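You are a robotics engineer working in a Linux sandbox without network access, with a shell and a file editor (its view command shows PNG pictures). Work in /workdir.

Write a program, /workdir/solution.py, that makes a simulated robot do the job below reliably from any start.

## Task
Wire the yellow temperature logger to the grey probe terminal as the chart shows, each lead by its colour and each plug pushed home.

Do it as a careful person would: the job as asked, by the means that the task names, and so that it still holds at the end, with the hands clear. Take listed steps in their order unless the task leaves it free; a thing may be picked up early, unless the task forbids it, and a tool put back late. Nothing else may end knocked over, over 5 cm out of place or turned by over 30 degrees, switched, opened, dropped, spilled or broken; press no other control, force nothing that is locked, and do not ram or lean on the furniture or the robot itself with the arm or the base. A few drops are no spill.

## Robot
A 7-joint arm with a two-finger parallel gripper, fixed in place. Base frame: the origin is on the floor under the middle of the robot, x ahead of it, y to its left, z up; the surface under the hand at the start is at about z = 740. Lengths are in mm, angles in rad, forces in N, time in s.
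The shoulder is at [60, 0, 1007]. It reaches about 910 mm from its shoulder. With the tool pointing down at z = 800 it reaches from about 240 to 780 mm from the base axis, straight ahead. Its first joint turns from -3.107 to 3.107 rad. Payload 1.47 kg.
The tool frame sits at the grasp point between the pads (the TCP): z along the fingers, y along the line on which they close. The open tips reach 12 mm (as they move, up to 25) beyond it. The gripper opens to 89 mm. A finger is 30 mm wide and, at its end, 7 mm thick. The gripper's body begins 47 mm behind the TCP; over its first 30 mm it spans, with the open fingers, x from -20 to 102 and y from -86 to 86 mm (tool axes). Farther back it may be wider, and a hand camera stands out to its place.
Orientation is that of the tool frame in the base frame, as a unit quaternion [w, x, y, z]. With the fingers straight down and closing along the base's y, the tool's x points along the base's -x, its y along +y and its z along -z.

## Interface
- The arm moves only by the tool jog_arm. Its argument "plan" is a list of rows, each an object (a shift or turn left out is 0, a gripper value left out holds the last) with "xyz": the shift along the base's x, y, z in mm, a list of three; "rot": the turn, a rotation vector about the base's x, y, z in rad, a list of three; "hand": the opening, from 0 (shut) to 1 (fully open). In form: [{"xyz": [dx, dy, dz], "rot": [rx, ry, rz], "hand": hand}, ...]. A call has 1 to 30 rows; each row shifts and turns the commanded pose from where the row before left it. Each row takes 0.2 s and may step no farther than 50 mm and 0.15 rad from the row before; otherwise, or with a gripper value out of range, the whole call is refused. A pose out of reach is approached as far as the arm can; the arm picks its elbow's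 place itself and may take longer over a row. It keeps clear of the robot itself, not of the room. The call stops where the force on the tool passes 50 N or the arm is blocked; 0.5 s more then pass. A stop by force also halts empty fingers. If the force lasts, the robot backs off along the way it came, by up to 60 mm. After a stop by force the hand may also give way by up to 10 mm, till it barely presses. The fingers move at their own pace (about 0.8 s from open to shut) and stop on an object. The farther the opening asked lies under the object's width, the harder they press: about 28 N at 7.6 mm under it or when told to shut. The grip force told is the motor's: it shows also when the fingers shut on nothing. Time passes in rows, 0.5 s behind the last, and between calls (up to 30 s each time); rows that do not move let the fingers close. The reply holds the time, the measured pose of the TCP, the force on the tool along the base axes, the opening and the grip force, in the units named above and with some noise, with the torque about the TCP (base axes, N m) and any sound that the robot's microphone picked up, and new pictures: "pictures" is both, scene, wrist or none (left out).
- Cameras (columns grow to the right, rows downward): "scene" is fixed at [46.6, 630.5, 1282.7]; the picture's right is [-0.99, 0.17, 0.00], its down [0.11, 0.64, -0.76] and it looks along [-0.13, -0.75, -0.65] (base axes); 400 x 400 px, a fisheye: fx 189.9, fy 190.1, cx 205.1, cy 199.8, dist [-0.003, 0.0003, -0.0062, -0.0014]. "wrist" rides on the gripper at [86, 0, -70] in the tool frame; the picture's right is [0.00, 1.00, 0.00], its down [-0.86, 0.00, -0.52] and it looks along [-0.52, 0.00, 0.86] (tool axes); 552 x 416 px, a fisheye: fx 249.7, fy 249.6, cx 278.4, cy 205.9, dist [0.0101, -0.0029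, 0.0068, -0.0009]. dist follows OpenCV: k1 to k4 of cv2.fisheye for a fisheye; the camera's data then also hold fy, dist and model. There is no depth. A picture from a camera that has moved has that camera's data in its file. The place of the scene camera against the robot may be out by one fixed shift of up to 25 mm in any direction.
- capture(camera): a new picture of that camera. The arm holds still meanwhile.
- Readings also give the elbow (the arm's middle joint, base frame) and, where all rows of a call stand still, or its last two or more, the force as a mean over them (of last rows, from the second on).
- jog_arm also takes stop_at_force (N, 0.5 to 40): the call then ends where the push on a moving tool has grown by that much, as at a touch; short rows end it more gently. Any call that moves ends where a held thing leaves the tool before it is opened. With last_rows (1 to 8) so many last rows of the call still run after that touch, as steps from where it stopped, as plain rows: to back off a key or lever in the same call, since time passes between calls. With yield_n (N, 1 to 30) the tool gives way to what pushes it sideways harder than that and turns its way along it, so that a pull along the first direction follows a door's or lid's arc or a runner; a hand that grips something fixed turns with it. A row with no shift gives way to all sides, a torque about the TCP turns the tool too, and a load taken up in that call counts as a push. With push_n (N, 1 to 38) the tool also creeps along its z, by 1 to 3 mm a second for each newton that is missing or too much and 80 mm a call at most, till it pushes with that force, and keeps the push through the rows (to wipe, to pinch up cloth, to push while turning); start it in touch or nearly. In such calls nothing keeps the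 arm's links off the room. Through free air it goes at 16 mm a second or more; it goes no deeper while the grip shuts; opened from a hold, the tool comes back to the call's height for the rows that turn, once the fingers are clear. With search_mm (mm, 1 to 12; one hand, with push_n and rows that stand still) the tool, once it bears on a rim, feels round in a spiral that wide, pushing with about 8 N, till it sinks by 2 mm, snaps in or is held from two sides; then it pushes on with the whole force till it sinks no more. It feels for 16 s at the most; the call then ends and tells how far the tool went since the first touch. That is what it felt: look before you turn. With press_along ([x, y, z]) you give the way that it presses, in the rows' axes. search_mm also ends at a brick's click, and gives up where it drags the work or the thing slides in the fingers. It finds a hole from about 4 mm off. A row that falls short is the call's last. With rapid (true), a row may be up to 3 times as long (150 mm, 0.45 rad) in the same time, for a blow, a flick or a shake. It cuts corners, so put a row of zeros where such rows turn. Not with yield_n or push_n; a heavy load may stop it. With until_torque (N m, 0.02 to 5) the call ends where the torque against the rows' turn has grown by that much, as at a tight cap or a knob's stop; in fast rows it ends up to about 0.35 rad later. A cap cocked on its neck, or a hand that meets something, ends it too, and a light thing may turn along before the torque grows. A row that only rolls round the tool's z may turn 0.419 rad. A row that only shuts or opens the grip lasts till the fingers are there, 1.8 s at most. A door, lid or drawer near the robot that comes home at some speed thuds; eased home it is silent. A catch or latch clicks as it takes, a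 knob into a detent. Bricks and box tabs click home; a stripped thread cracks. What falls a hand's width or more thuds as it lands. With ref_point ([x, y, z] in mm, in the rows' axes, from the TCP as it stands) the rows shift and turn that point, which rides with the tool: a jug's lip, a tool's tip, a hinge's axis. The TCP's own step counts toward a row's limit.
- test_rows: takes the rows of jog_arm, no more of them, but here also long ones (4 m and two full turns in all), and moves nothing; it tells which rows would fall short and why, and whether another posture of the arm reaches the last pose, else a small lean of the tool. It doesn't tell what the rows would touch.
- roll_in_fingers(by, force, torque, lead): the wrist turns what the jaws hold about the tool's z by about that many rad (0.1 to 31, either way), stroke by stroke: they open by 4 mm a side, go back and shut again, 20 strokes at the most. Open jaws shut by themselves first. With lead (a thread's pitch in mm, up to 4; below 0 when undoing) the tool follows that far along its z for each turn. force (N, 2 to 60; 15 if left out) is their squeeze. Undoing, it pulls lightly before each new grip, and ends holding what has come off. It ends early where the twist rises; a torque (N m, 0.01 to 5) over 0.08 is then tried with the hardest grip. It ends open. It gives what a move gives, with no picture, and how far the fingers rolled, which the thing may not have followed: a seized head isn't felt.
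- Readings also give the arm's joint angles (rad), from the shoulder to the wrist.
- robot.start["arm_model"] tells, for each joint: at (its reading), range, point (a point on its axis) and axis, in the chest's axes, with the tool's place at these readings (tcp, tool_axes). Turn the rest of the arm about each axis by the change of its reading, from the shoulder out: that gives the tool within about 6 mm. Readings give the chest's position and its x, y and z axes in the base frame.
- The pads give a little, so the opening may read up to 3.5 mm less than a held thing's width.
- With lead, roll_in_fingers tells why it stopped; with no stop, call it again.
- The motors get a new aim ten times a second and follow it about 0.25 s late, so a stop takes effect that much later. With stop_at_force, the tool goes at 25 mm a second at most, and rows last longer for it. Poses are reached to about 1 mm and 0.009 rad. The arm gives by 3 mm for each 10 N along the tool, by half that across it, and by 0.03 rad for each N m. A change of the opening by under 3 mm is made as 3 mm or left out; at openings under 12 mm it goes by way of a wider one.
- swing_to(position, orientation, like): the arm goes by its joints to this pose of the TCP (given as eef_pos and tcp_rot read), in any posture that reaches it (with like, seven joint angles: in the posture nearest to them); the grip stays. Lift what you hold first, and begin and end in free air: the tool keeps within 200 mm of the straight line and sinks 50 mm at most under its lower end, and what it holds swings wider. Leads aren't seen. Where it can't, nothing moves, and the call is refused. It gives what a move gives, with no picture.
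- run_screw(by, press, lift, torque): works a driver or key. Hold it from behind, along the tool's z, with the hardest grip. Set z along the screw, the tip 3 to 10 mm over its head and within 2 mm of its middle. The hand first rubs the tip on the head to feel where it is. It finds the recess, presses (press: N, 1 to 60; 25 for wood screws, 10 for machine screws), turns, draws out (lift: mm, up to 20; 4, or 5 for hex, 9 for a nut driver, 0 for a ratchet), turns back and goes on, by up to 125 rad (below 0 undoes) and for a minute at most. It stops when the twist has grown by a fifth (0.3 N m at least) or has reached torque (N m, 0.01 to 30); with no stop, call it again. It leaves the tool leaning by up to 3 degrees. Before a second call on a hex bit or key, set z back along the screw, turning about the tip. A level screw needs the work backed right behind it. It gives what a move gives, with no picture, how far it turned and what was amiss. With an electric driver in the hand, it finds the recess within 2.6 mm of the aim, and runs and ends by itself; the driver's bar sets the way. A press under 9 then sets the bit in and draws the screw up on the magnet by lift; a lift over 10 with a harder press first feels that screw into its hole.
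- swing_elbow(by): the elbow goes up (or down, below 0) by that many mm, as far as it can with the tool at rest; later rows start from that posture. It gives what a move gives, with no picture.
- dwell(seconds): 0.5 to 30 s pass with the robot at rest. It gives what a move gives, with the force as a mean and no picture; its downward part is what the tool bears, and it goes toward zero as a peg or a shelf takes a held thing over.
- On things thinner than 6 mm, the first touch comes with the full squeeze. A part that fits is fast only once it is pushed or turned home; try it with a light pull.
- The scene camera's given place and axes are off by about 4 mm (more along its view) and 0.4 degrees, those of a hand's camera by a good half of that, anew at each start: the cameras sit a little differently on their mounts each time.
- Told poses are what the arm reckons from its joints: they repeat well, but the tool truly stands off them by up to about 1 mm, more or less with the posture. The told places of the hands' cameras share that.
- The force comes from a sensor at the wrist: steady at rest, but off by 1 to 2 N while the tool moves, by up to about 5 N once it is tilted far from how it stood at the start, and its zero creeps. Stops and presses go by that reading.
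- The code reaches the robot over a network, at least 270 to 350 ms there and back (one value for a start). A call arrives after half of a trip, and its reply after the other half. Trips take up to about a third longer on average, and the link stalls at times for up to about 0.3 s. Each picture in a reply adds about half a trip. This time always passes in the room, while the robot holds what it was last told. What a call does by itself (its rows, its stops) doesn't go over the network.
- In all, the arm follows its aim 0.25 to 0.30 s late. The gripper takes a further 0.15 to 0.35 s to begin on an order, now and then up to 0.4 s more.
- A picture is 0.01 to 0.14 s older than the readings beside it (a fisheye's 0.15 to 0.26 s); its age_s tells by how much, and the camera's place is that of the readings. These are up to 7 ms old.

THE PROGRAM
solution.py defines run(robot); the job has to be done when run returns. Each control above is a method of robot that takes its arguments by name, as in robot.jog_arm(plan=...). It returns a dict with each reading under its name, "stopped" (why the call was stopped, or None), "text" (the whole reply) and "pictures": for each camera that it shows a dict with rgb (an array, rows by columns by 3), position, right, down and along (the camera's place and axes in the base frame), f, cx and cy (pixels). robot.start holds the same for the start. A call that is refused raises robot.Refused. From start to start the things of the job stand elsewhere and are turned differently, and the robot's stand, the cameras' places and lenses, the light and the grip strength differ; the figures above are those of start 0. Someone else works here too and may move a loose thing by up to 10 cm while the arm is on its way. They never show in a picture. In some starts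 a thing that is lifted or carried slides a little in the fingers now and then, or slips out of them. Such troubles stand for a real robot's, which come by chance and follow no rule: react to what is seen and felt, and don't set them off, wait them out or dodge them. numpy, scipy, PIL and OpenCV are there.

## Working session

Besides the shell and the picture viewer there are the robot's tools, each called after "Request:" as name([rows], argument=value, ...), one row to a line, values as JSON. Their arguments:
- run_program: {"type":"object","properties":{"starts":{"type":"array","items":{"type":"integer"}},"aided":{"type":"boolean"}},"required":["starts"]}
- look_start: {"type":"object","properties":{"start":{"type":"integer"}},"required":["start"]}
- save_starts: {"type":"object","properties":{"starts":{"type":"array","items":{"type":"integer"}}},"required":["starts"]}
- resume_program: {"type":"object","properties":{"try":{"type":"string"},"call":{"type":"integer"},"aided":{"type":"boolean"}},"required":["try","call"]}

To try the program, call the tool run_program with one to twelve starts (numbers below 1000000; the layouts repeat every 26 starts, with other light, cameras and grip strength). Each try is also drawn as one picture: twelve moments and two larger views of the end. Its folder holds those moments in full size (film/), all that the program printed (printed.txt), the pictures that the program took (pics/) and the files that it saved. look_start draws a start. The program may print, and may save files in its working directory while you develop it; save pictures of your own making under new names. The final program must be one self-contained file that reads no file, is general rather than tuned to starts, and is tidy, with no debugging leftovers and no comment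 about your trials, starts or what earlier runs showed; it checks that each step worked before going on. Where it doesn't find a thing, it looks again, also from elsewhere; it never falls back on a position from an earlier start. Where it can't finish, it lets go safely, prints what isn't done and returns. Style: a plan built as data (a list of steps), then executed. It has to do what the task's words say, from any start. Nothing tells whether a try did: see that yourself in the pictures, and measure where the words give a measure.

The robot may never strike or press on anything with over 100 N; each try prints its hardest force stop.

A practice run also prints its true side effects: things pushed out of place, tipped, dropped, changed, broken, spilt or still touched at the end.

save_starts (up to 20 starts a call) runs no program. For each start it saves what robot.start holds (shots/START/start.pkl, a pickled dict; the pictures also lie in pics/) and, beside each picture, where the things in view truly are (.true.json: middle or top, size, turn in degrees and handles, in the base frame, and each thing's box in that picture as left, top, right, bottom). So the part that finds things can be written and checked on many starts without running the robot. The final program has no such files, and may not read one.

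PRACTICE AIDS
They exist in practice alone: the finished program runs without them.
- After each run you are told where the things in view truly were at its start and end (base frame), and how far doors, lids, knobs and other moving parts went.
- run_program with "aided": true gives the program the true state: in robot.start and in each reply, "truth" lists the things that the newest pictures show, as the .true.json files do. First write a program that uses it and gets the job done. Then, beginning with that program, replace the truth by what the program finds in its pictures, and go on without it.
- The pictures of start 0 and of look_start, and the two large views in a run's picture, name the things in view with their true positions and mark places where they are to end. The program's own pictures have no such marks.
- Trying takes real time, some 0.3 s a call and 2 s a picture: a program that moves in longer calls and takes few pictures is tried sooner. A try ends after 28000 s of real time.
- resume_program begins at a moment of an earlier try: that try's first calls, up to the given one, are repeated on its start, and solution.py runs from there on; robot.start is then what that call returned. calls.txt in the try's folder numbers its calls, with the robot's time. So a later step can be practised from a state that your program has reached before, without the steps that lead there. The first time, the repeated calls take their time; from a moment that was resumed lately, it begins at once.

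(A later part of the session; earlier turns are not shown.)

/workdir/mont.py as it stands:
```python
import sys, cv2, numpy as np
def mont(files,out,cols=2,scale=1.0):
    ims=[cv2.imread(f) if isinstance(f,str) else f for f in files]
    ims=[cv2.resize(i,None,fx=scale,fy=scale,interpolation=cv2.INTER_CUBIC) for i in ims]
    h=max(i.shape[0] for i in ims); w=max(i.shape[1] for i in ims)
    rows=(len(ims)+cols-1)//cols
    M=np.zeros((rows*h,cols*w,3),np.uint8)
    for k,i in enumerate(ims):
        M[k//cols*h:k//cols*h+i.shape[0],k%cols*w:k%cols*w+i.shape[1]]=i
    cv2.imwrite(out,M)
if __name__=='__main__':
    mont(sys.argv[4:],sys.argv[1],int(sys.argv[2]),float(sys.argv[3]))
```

View /workdir/v/a.png

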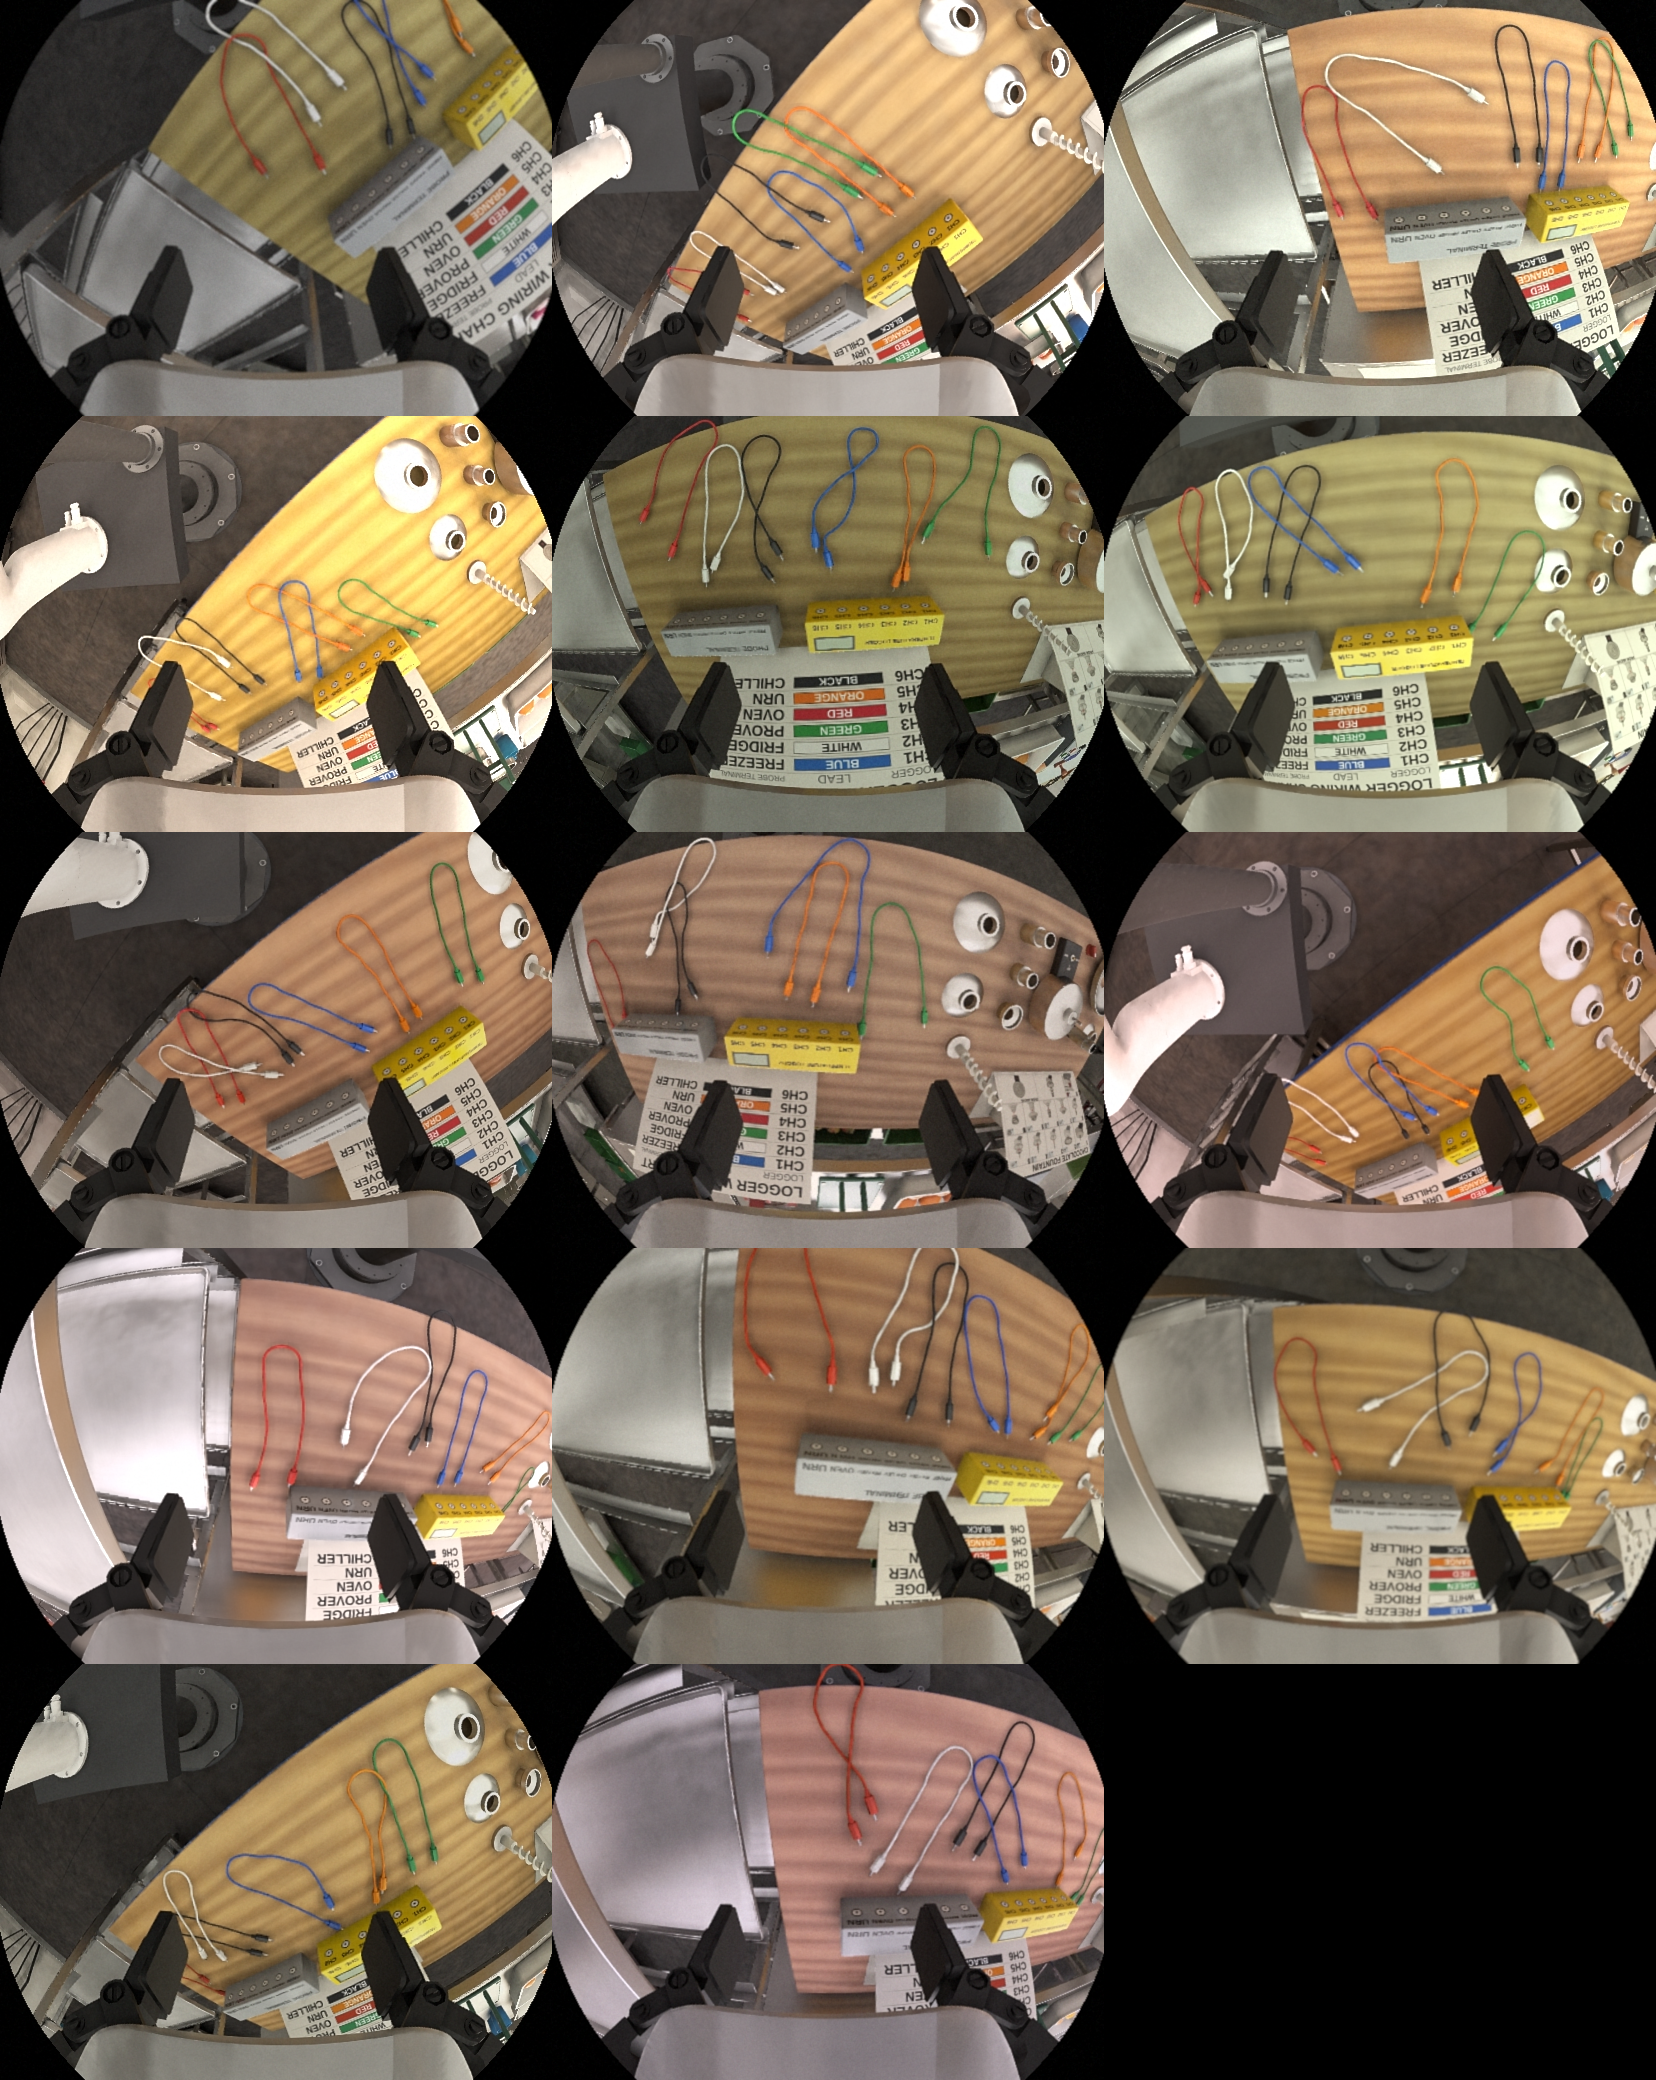

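```bash
cd /workdir; cat > tl.py <<'E'
import numpy as np, cv2, pickle, json, glob, os
from mont import mont
class Cam:
    def __init__(s,p):
        s.p=np.array(p['position'],float); R=np.array([p['right'],p['down'],p['along']],float)
        u,_,v=np.linalg.svd(R); s.R=u@v
        s.fx=p['f']; s.fy=p.get('fy',p['f']); s.cx=p['cx']; s.cy=p['cy']; s.k=np.array(p.get('dist',[0]*4)); s.rgb=p.get('rgb')
    def proj(s,P):
        q=(np.asarray(P,float)-s.p)@s.R.T
        r=np.hypot(q[...,0],q[...,1])+1e-12; t=np.arctan2(r,q[...,2]); t2=t*t
        d=t*(1+t2*(s.k[0]+t2*(s.k[1]+t2*(s.k[2]+t2*s.k[3]))))
        return np.stack([s.cx+s.fx*d*q[...,0]/r,s.cy+s.fy*d*q[...,1]/r],-1)
    def ray(s,uv):
        uv=np.asarray(uv,float); x=(uv[...,0]-s.cx)/s.fx; y=(uv[...,1]-s.cy)/s.fy
        d=np.hypot(x,y)+1e-12; t=d.copy()
        for _ in range(8):
            t2=t*t; t=d/(1+t2*(s.k[0]+t2*(s.k[1]+t2*(s.k[2]+t2*s.k[3]))))
        return np.stack([np.sin(t)*x/d,np.sin(t)*y/d,np.cos(t)],-1)@s.R
    def onz(s,uv,z):
        r=s.ray(uv); return s.p+r*((z-s.p[2])/r[...,2])[...,None]
    def plane(s,o,a,b,w,h):
        j,i=np.meshgrid(np.arange(w),np.arange(h))
        P=np.asarray(o)+j[...,None]*np.asarray(a)+i[...,None]*np.asarray(b)
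        uv=s.proj(P).astype(np.float32)
        return cv2.remap(s.rgb,uv[...,0],uv[...,1],cv2.INTER_CUBIC)
def loadpic(f):
    p=json.load(open(f[:-4]+'.json')); p['rgb']=cv2.imread(f)[...,::-1].copy(); return p
def start(s): return pickle.load(open(f'shots/{s}/start.pkl','rb'))
def truth(s):
    d={}
    for c in('scene','wrist'):
        for t in json.load(open(f'shots/{s}/pics/000_{c}.true.json'))['things']: d[(t['name'],tuple(t['centre']))]=t
    return list(d.values())
E
python3 - <<'E'
from tl import *
ims=[]
for s in [0,1,4,5,7,9,11,14,16,19,21,22]:
    st=start(s); c=Cam(st['pictures']['wrist'])
    z=np.median([t['foot_top_z'][0] for t in truth(s) if 'plug' in t['name']])
    im=c.plane([1000,700,z],[0,-2.5,0],[-2.5,0,0],520,400)[...,::-1].copy()
    for x in range(0,1001,100):
        for y in range(-600,701,100):
            cv2.circle(im,(int((700-y)/2.5),int((1000-x)/2.5)),1,(255,0,255),-1)
    cv2.circle(im,(280,400-24),int(720/2.5),(255,255,0),1)
    cv2.putText(im,f'{s} z={z}',(5,15),0,.5,(255,255,255))
    ims.append(im)
mont(ims,'v/a.png',3)
for s in range(26):
    T=[t for t in truth(s) if 'plug' in t['name']]
    print(s,np.median([t['foot_top_z'][0] for t in T]),set(tuple(t['size']) for t in T),'maxreach',max(round(np.hypot(t['centre'][0]-60,t['centre'][1])) for t in T),'min',min(round(np.hypot(t['centre'][0]-60,t['centre'][1])) for t in T),[int(t['yaw']) for t in T],set(t['tilt'] for t in T))
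E
```

```text
0 740.0 {(15.0, 15.0, 50.0)} maxreach 695 min 491 [-72, -71, -17, -47, 9, 26, -35, -69, -31, -31] {90}
1 748.0 {(14.0, 14.0, 49.0)} maxreach 742 min 512 [-38, -40, -20, -8, -85, -90, -113, -49, -49, -55] {89, 90}
2 746.0 {(14.0, 14.0, 49.0)} maxreach 677 min 535 [-10, -12, -21, -66, -77, -114, -89, -95, -71, -63] {90}
3 742.0 {(15.0, 15.0, 52.0)} maxreach 600 min 499 [-29, -7, -56, -67, -51, -32, 17, 24, -51, -51] {89, 90}
4 743.0 {(15.0, 15.0, 51.0)} maxreach 801 min 452 [-20, -51, -70, -59, -49, -74, -71, -58, -87, -97] {90}
5 744.0 {(15.0, 15.0, 51.0)} maxreach 685 min 420 [-64, -72, -93, -90, -127, -117, -116, -78, -74, -72] {89, 90}
6 737.0 {(15.0, 15.0, 51.0)} maxreach 693 min 556 [163, 118, -49, -47, -38, -39, -70, -62, -63, -70] {89, 90, 94}
7 741.0 {(14.0, 14.0, 49.0)} maxreach 594 min 407 [-151, -142, -172, -144, -115, 176, -153, -109, -114, -114] {89, 90}
8 739.0 {(15.0, 15.0, 51.0)} maxreach 671 min 341 [-59, -22, -127, -97, -89, -86, -85, -113, -115, -94] {90}
9 745.0 {(15.0, 15.0, 51.0)} maxreach 721 min 487 [-86, -61, -52, -53, -36, -34, -2, -16, -75, -66] {90, 93}
10 731.0 {(14.0, 14.0, 49.0)} maxreach 763 min 385 [-98, -89, -94, -94, -88, -55, -67, -68, -78, -77] {90}
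11 734.0 {(15.0, 15.0, 51.0)} maxreach 734 min 518 [-61, -36, -98, -137, -98, -72, -91, -91, -65, -6] {73, 90, 92, 87}
12 740.0 {(14.0, 14.0, 48.0)} maxreach 672 min 417 [-44, -30, -44, -57, -30, -81, -61, -57, -29, -58] {89, 90}
13 748.0 {(15.0, 15.0, 50.0)} maxreach 622 min 463 [-71, -44, -50, -39, -31, -34, -33, -37, -40, -40] {90}
14 741.0 {(15.0, 15.0, 51.0)} maxreach 639 min 371 [-83, -84, -28, -36, -59, -51, -64, -74, -90, -85] {89, 90}
15 731.0 {(15.0, 15.0, 50.0)} maxreach 792 min 416 [-81, -79, -48, -34, -16, -22, -44, -57, -32, -25] {88, 90}
16 737.0 {(14.0, 14.0, 48.0)} maxreach 691 min 359 [-85, -76, -121, -97, -73, -111, -126, -134, -88, -102] {90}
17 735.0 {(15.0, 15.0, 51.0)} maxreach 731 min 381 [-49, -42, -139, -116, -116, -117, -127, -65, -98, -104] {88, 90, 82}
18 733.0 {(14.0, 14.0, 50.0)} maxreach 724 min 457 [-18, -23, -6, 17, -46, -49, -77, -77, -46, -52] {90, 86}
19 746.0 {(14.0, 14.0, 49.0)} maxreach 700 min 352 [-102, -100, -116, -136, -79, -92, -107, -105, -105, -75] {89, 90}
20 739.0 {(14.0, 14.0, 50.0)} maxreach 727 min 479 [-41, -39, -64, -27, -44, -38, -47, -25, -29, -29] {88, 90}
21 731.0 {(14.0, 14.0, 50.0)} maxreach 782 min 508 [-88, -88, -114, -93, -159, -170, -102, -109, -122, -144] {90}
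22 741.5 {(14.0, 14.0, 49.0)} maxreach 654 min 405 [-73, -39, -92, -84, -143, -136, -93, -57, -127, -141] {90}
23 740.0 {(15.0, 15.0, 52.0)} maxreach 789 min 473 [-120, -127, -117, -156, -92, -90, -77, -58, -90, -141] {89, 90}
24 737.0 {(15.0, 15.0, 52.0)} maxreach 734 min 545 [-62, -30, -63, -79, -62, -60, -57, -30, -79, -74] {90}
25 748.0 {(15.0, 15.0, 51.0)} maxreach 787 min 395 [-60, -52, -114, -118, -98, -124, -68, -70, -105, -84] {90}
```

View /workdir/v/a.png

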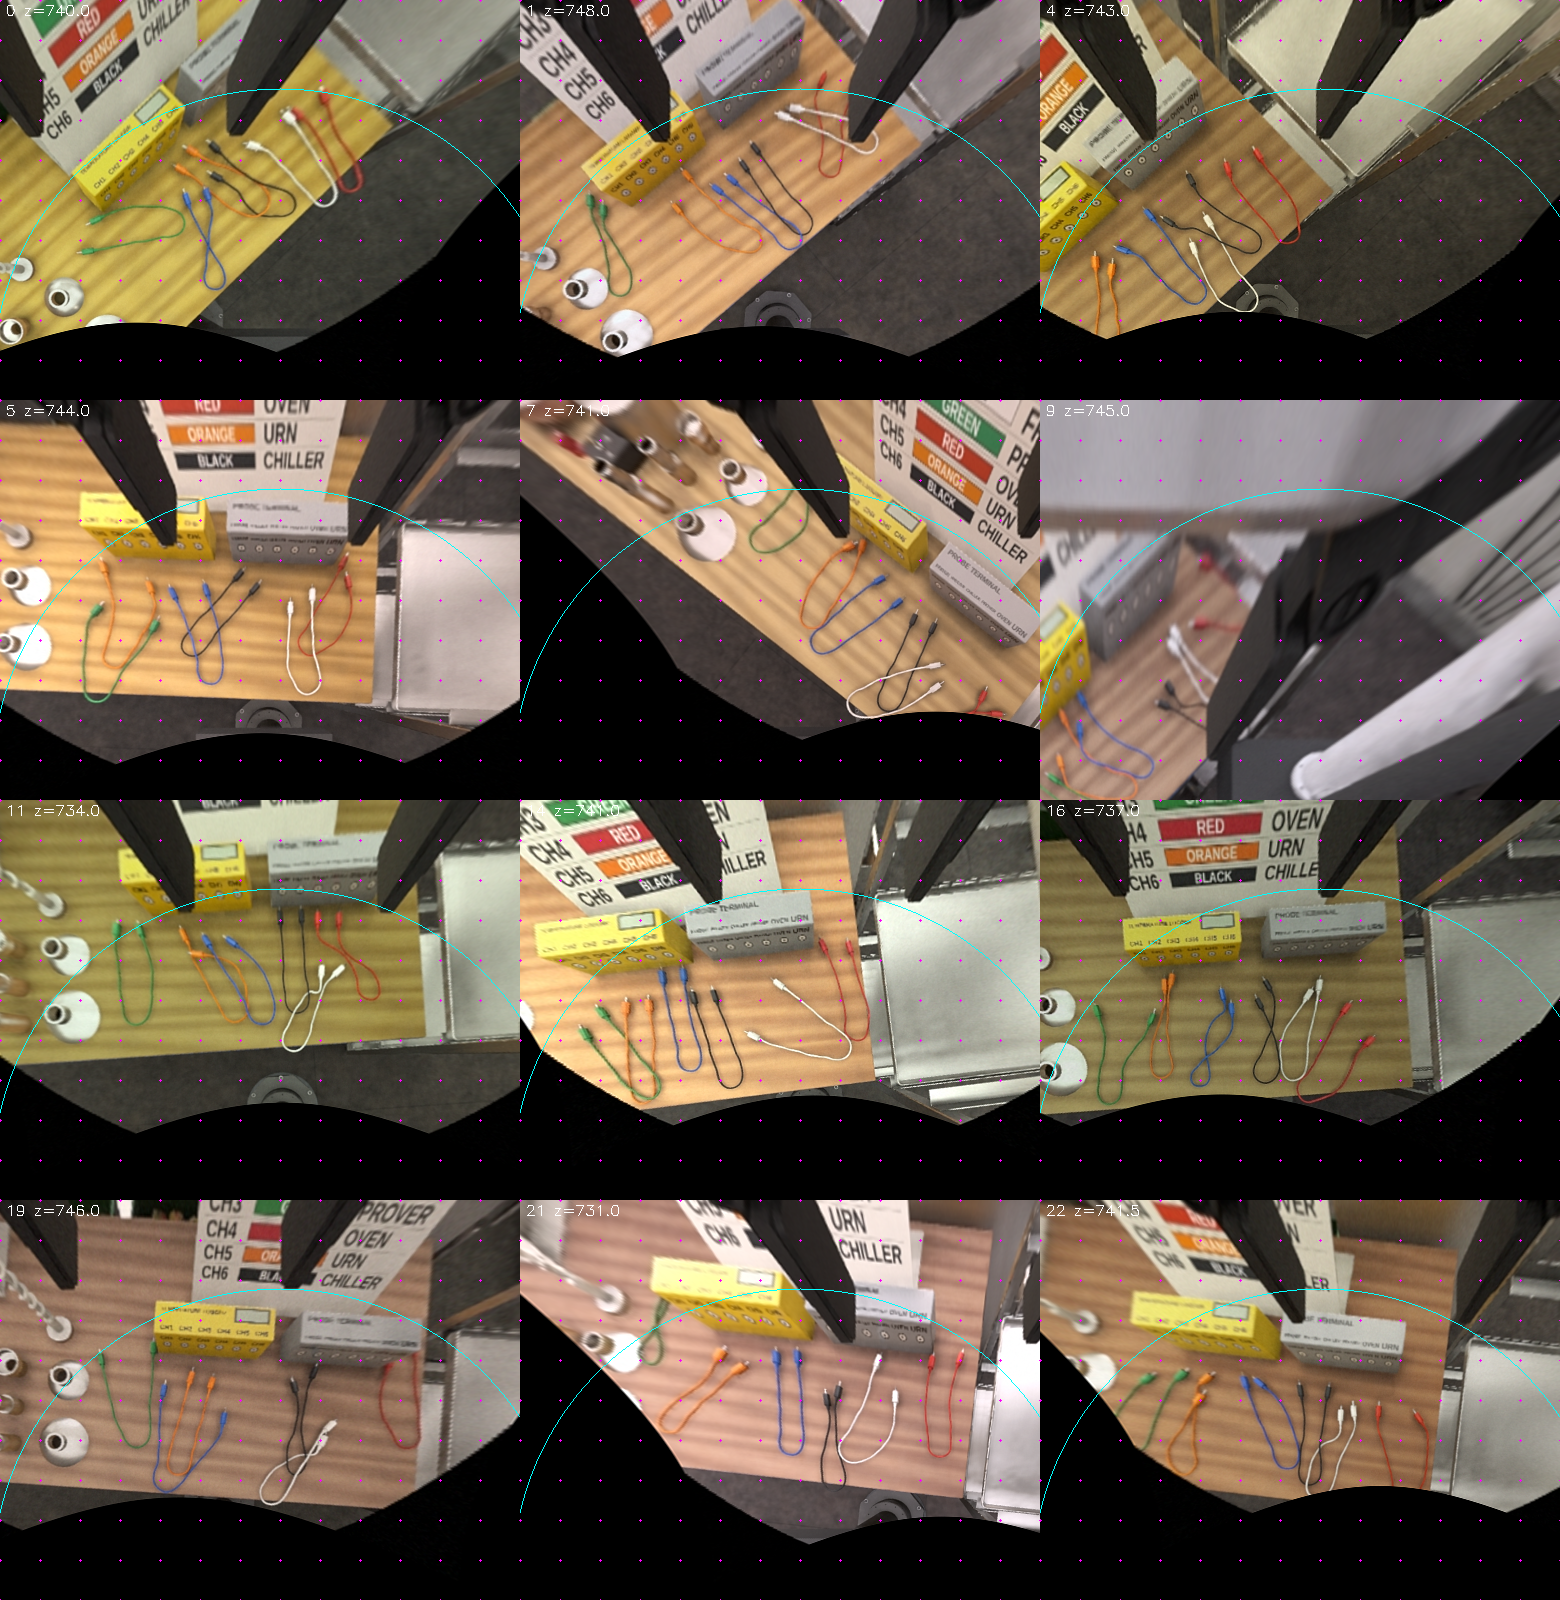

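```bash
cd /workdir; cat > solution.py <<'E'
import numpy as np, time, os, sys, pickle
from scipy.spatial.transform import Rotation as Rot
def R_of(r):
    q=r['tcp_rot']; return Rot.from_quat([q[1],q[2],q[3],q[0]]).as_matrix()
def tool(yaw,pitch=0):
    return (Rot.from_euler('z',yaw)*Rot.from_euler('y',-pitch)).as_matrix()@np.diag([-1.,1,-1])
def run(robot):
    print(os.getcwd(), os.path.exists('/workdir/tl.py'), sys.version, [a for a in dir(robot)])
    S={'p':np.array(robot.start['eef_pos']),'R':R_of(robot.start)}
    def go(p,R,hand=None,**k):
        d=np.array(p,float)-S['p']; rv=Rot.from_matrix(R@S['R'].T).as_rotvec()
        n=int(max(1,np.ceil(np.linalg.norm(d)/40),np.ceil(np.linalg.norm(rv)/.14)))
        rows=[{'xyz':list(d/n),'rot':list(rv/n)} for _ in range(n)]+[{}]*2
        if hand is not None: rows[0]['hand']=hand
        t=time.time()
        r=robot.jog_arm(plan=rows,**k)
        S['p']=np.array(p,float); S['R']=R
        print(p,time.time()-t,r['text'],r.get('truth') and [t['name'] for t in r['truth']])
        return r
    go([430,160,1000],tool(0),pictures='both')
    go([480,160,980],tool(0,.6),pictures='wrist')
    go([560,330,850],tool(0),pictures='wrist')
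    go([560,330,810],tool(0),pictures='wrist')
    go([560,0,810],tool(0),pictures='wrist')
    go([560,-60,810],tool(0),hand=.2,pictures='wrist')
    go([520,-35,790],tool(0),hand=.4,pictures='wrist')
    go([500,-35,790],tool(0),hand=0,pictures='wrist')
    r=robot.capture(camera='wrist'); print(r['text'], r.keys())
    for x in (740,780,820,860,900):
        for pitch in (0,.1,.2,.3):
            try:
                r=robot.test_rows(plan=[{'xyz':list(np.array([x,0,755])-S['p']),'rot':[0,-pitch,0]}]); print(x,pitch,r['text'])
            except Exception as e: print('ERR',e)
    print(r)
E
```

```text
(no output)
```

Request:
run_program(starts=[5], aided=true)

```text
start 5: the program ran to its end; ended at 26 s after 29 calls; force stops 0; side effects: none; picture: runs/004_start5/film.png
truly, at the start (base frame, mm): blue lead middle [389.0, 191.0, 748.0]; blue plug middle [516.0, 270.0, 751.0], turned -64.0 degrees; blue plug middle [525.0, 188.0, 751.0], turned -72.0 degrees; white lead middle [361.0, -56.0, 748.0]; white plug middle [479.0, -21.0, 751.0], turned -93.0 degrees; white plug middle [513.0, -76.0, 751.0], turned -90.0 degrees; green lead middle [336.0, 443.0, 747.0]; green plug middle [476.0, 459.0, 751.0], turned -127.0 degrees; green plug middle [436.0, 315.0, 751.0], turned -117.0 degrees; red lead middle [448.0, -113.0, 747.0]; red plug middle [594.0, -154.0, 751.0], turned -116.0 degrees; red plug middle [545.0, -165.0, 751.0], turned -78.0 degrees; orange lead middle [427.0, 397.0, 747.0]; orange plug middle [582.0, 444.0, 751.0], turned -74.0 degrees; orange plug middle [531.0, 327.0, 751.0], turned -72.0 degrees; black lead middle [442.0, 177.0, 748.0]
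truly, at the end (base frame, mm): blue lead middle [389.0, 191.0, 748.0]; blue plug middle [516.0, 270.0, 751.0], turned -64.0 degrees; blue plug middle [525.0, 188.0, 751.0], turned -72.0 degrees; white lead middle [361.0, -56.0, 748.0]; white plug middle [479.0, -21.0, 751.0], turned -93.0 degrees; white plug middle [513.0, -76.0, 751.0], turned -90.0 degrees; green lead middle [336.0, 443.0, 747.0]; green plug middle [476.0, 459.0, 751.0], turned -127.0 degrees; green plug middle [436.0, 315.0, 751.0], turned -117.0 degrees; red lead middle [448.0, -113.0, 747.0]; red plug middle [594.0, -154.0, 751.0], turned -116.0 degrees; red plug middle [545.0, -165.0, 751.0], turned -78.0 degrees; orange lead middle [427.0, 397.0, 747.0]; orange plug middle [582.0, 444.0, 751.0], turned -74.0 degrees; orange plug middle [531.0, 327.0, 751.0], turned -72.0 degrees; black lead middle [442.0, 177.0, 748.0]
': [{'name': 'blue lead', 'centre': [389.0, 191.0, 748.0], 'corners': [[295.0, 196.0, 747.0], [302.0, 155.0, 746.0], [502.0, 180.0, 751.0], [495.0, 260.0, 751.0]], 'top_z': 751.0}, {'name': 'blue plug', 'centre': [516.0, 270.0, 751.0], 'size': [15.0, 15.0, 51.0], 'yaw': -64.0, 'tilt': 90, 'foot_top_z': [743.0, 760.0]}, {'name': 'blue plug', 'centre': [525.0, 188.0, 751.0], 'size': [15.0, 15.0, 51.0], 'yaw': -72.0, 'tilt': 90, 'foot_top_z': [743.0, 760.0]}, {'name': 'white lead', 'centre': [361.0, -56.0, 748.0], 'corners': [[269.0, -49.0, 746.0], [277.0, -91.0, 746.0], [489.0, -76.0, 752.0], [456.0, -20.0, 751.0]], 'top_z': 752.0}, {'name': 'white plug', 'centre': [479.0, -21.0, 751.0], 'size': [15.0, 15.0, 51.0], 'yaw': -93.0, 'tilt': 90, 'foot_top_z': [744.0, 759.0]}, {'name': 'white plug', 'centre': [513.0, -76.0, 751.0], 'size': [15.0, 15.0, 51.0], 'yaw': -90.0, 'tilt': 89,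 'foot_top_z': [744.0, 759.0]}, {'name': 'green lead', 'centre': [336.0, 443.0, 747.0], 'corners': [[249.0, 446.0, 746.0], [415.0, 326.0, 751.0], [457.0, 473.0, 751.0], [261.0, 491.0, 746.0]], 'top_z': 751.0}, {'name': 'green plug', 'centre': [476.0, 459.0, 751.0], 'size': [15.0, 15.0, 51.0], 'yaw': -127.0, 'tilt': 90, 'foot_top_z': [744.0, 759.0]}, {'name': 'green plug', 'centre': [436.0, 315.0, 751.0], 'size': [15.0, 15.0, 51.0], 'yaw': -117.0, 'tilt': 90, 'foot_top_z': [744.0, 759.0]}, {'name': 'red lead', 'centre': [448.0, -113.0, 747.0], 'corners': [[362.0, -78.0, 746.0], [522.0, -170.0, 751.0], [573.0, -144.0, 751.0], [387.0, -44.0, 746.0]], 'top_z': 751.0}, {'name': 'red plug', 'centre': [594.0, -154.0, 751.0], 'size': [15.0, 15.0, 51.0], 'yaw': -116.0, 'tilt': 90, 'foot_top_z': [744.0, 759.0]}, {'name': 'red plug', 'centre': [545.0, -165.0, 751.0], 'size': [15.0, 15.0, 51.0], 'yaw': -78.0, 'tilt': 90, 'foot_top_z': [744.0, 759.0]}, {'name': 'orange lead', 'centre': [427.0, 397.0, 747.0], 'corners': [[336.0, 402.0, 746.0], [509.0, 320.0, 751.0], [559.0, 437.0, 751.0], [340.0, 443.0, 746.0]], 'top_z': 751.0}, {'name': 'orange plug', 'centre': [582.0, 444.0, 751.0], 'size': [15.0, 15.0, 51.0], 'yaw': -74.0, 'tilt': 90, 'foot_top_z': [744.0, 759.0]}, {'name': 'orange plug', 'centre': [531.0, 327.0, 751.0], 'size': [15.0, 15.0, 51.0], 'yaw': -72.0, 'tilt': 90, 'foot_top_z': [743.0, 760.0]}, {'name': 'black lead', 'centre': [442.0, 177.0, 748.0], 'corners': [[360.0, 220.0, 746.0], [511.0, 81.0, 751.0], [545.0, 122.0, 751.0], [384.0, 251.0, 746.0]], 'top_z': 751.0}], 'pictures': {}}
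```

```bash
cd /workdir; ls runs/004_start5 runs/004_start5/*/; cut -c1-400 runs/004_start5/printed.txt | grep -v -e chest -e elbow | head -170; cat runs/004_start5/calls.txt | head -12 | cut -c1-200
```

```text
runs/004_start5:
calls.txt
film
film.png
pics
printed.txt
solution.py

runs/004_start5/film/:
00_0s.png
01_2s.png
02_2s.png
03_7s.png
04_7s.png
05_12s.png
06_12s.png
07_18s.png
08_18s.png
09_23s.png
10_23s.png
11_26s.png

runs/004_start5/pics/:
000_scene.json
000_scene.png
000_wrist.json
000_wrist.png
001_scene.json
001_scene.png
001_wrist.json
001_wrist.png
002_wrist.json
002_wrist.png
003_wrist.json
003_wrist.png
005_wrist.json
005_wrist.png
006_wrist.json
006_wrist.png
008_wrist.json
008_wrist.png
009_wrist.json
009_wrist.png
010_wrist.json
010_wrist.png
012_wrist.json
012_wrist.png
/workdir/runs/004_start5 True 3.13.15 (main, Aug  5 2026, 12:25:43) [GCC 15.3.0] ['Refused', '__class__', '__copy__', '__deepcopy__', '__delattr__', '__dict__', '__dir__', '__doc__', '__eq__', '__firstlineno__', '__format__', '__ge__', '__getattr__', '__getattribute__', '__getstate__', '__gt__', '__hash__', '__init__', '__init_subclass__', '__le__', '__lt__', '__module__', '__ne__', '__new__', '__
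[430, 160, 1000] 1.9448704719543457 clock: 1.9
eef_pos: [430.4, 159.7, 1000.2]
tcp_rot: [0.0, -0.001, 1.0, 0.0]
wrist_force: [-0.3, -0.2, 0.2]
mean force: [0.24, 0.42, -0.15]
ft_torque: [0.03, -0.04, 0.0]
grip_width: 88.8
grip_force: 0.1
joint angles: [1.178, -0.321, -0.689, 2.192, -0.216, 1.208, -2.552]
joints allow a turn about the tool's z of: [5.76, -1.222]
[480, 160, 980] 1.773383617401123 clock: 4.5
eef_pos: [480.2, 159.9, 980.4]
tcp_rot: [0.293, 0.002, 0.956, -0.001]
wrist_force: [-0.2, 0.1, 0.0]
mean force: [0.05, 0.16, -0.03]
ft_torque: [-0.03, -0.02, 0.0]
grip_width: 88.8
grip_force: 0.0
joint angles: [0.909, -0.419, -0.476, 2.553, -0.866, 0.559, -2.065]
joints allow a turn about the tool's z of: [5.934, -1.047]
[560, 330, 850] 1.826204776763916 clock: 7.2
eef_pos: [559.8, 330.3, 849.3]
tcp_rot: [-0.002, -0.001, 1.0, -0.001]
wrist_force: [-0.1, -0.2, 0.5]
mean force: [0.33, 0.38, -0.06]
ft_torque: [0.02, -0.02, 0.01]
grip_width: 88.8
grip_force: 0.0
joint angles: [0.901, 0.59, -0.393, 1.62, 0.258, 0.988, -2.721]
joints allow a turn about the tool's z of: [6.109, -0.349]
[560, 330, 810] 1.5097994804382324 clock: 8.9
eef_pos: [559.7, 329.9, 810.0]
tcp_rot: [-0.001, -0.001, 1.0, 0.0]
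wrist_force: [0.0, 0.1, -0.2]
mean force: [0.12, 0.35, -0.53]
ft_torque: [-0.02, 0.0, 0.0]
grip_width: 88.8
grip_force: 0.1
joint angles: [0.915, 0.651, -0.403, 1.651, 0.307, 0.904, -2.751]
joints allow a turn about the tool's z of: [6.283, -1.047]
[560, 0, 810] 2.0304808616638184 clock: 12.2
eef_pos: [560.2, -0.1, 810.6]
tcp_rot: [-0.001, -0.001, 1.0, 0.001]
wrist_force: [0.3, 0.1, 0.1]
mean force: [-0.03, -0.13, 0.18]
ft_torque: [-0.02, 0.04, 0.0]
grip_width: 88.8
grip_force: 0.1
joint angles: [-0.222, 0.333, 0.229, 2.11, -0.112, 0.71, -3.065]
joints allow a turn about the tool's z of: [6.283, 0.0]
[560, -60, 810] 1.642202615737915 clock: 14.1
eef_pos: [560.1, -60.7, 810.3]
tcp_rot: [0.0, 0.0, 1.0, 0.001]
wrist_force: [0.1, -0.2, 0.1]
mean force: [-0.1, -0.25, 0.14]
ft_torque: [0.03, 0.01, 0.0]
grip_width: 18.0
grip_force: 0.0
joint angles: [-0.625, 0.386, 0.524, 2.089, -0.281, 0.735, -3.065]
joints allow a turn about the tool's z of: [6.283, -0.524]
[520, -35, 790] 1.5257656574249268 clock: 16.0
eef_pos: [519.7, -35.6, 790.0]
tcp_rot: [0.0, 0.0, 1.0, 0.001]
wrist_force: [0.4, 0.0, -0.2]
mean force: [0.06, -0.01, -0.25]
ft_torque: [0.01, 0.05, 0.0]
grip_width: 35.2
grip_force: 0.1
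joint angles: [-0.625, 0.312, 0.541, 2.267, -0.274, 0.621, -3.021]
joints allow a turn about the tool's z of: [6.283, -0.524]
[500, -35, 790] 1.605029821395874 clock: 17.7
eef_pos: [500.0, -35.3, 790.0]
tcp_rot: [0.0, 0.0, 1.0, 0.001]
wrist_force: [-0.1, 0.1, -0.1]
mean force: [-0.27, 0.05, 0.12]
ft_torque: [-0.02, -0.02, 0.0]
grip_width: 0.0
grip_force: 22.1
joint angles: [-0.651, 0.257, 0.56, 2.346, -0.241, 0.592, -3.047]
joints allow a turn about the tool's z of: [6.283, -0.524]
taken dict_keys(['stopped', 'text', 'taken', 'truth', 'pictures'])
740 0 every row is in reach
740 0.1 every row is in reach
740 0.2 every row is in reach
740 0.3 every row is in reach
780 0 every row is in reach
780 0.1 every row is in reach
780 0.2 every row is in reach
780 0.3 every row is in reach
820 0 would fall short: row 1 (row 1: joint 7 at its end (1 is at the shoulder); short by 36.0 mm and 0.0 rad; no clear posture reaches the last pose from here; it does with the tool turned by [0.0, -0.524, 0.0] rad about the base axes)
820 0.1 would fall short: row 1 (row 1: joint 7 at its end (1 is at the shoulder); short by 13.0 mm and 0.0 rad; no clear posture reaches the last pose from here; it does with the tool turned by [0.367, -0.367, 0.035] rad about the base axes)
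820 0.2 every row is in reach
820 0.3 every row is in reach
860 0 would fall short: row 1 (row 1: joint 7 at its end (1 is at the shoulder); short by 77.0 mm and 0.0 rad; no clear posture reaches the last pose from here)
860 0.1 would fall short: row 1 (row 1: joint 7 at its end (1 is at the shoulder); short by 56.0 mm and 0.017 rad; no clear posture reaches the last pose from here; it does with the tool turned by [0.0, -0.524, 0.0] rad about the base axes)
860 0.2 would fall short: row 1 (row 1: joint 7 at its end (1 is at the shoulder); short by 33.0 mm and 0.017 rad; no clear posture reaches the last pose from here; it does with the tool turned by [0.0, -0.524, 0.0] rad about the base axes)
860 0.3 would fall short: row 1 (row 1: joint 7 at its end (1 is at the shoulder); short by 9.0 mm and 0.0 rad; no clear posture reaches the last pose from here; it does with the tool turned by [0.0, -0.524, 0.0] rad about the base axes)
900 0 would fall short: row 1 (row 1: joint 7 at its end (1 is at the shoulder); short by 116.0 mm and 0.0 rad; no clear posture reaches the last pose from here)
900 0.1 would fall short: row 1 (row 1: joint 7 at its end (1 is at the shoulder); short by 98.0 mm and 0.017 rad; no clear posture reaches the last pose from here)
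900 0.2 would fall short: row 1 (row 1: joint 7 at its end (1 is at the shoulder); short by 77.0 mm and 0.035 rad; no clear posture reaches the last pose from here)
900 0.3 would fall short: row 1 (row 1: joint 7 at its end (1 is at the shoulder); short by 56.0 mm and 0.035 rad; no clear posture reaches the last pose from here)
{'stopped': None, 'text': 'would fall short: row 1 (row 1: joint 7 at its end (1 is at the shoulder); short by 56.0 mm and 0.035 rad; no clear posture reaches the last pose from here)', 'would fall short': 'row 1 (row 1: joint 7 at its end (1 is at the shoulder); short by 56.0 mm and 0.035 rad; no clear posture reaches the last pose from here)', 'truth': [{'name': 'blue lead', 'centre': [389.0, 19
1 1.9 s jog_arm
2 4.5 s jog_arm
3 7.2 s jog_arm
4 8.9 s jog_arm
5 12.2 s jog_arm
6 14.1 s jog_arm
7 16.0 s jog_arm
8 17.7 s jog_arm
9 18.2 s capture
10 18.7 s test_rows
11 19.1 s test_rows
12 19.5 s test_rows
```

```bash
cd /workdir; python3 - <<'E'
from tl import *
fs=sorted(glob.glob('runs/004_start5/pics/*_wrist.png'))[1:]
ims=[cv2.imread(f)[::-1,::-1] for f in fs]
mont(ims[:4],'v/a.png',2,1.7)
mont(ims[4:8],'v/b.png',2,1.7)
E
```

```text
(no output)
```

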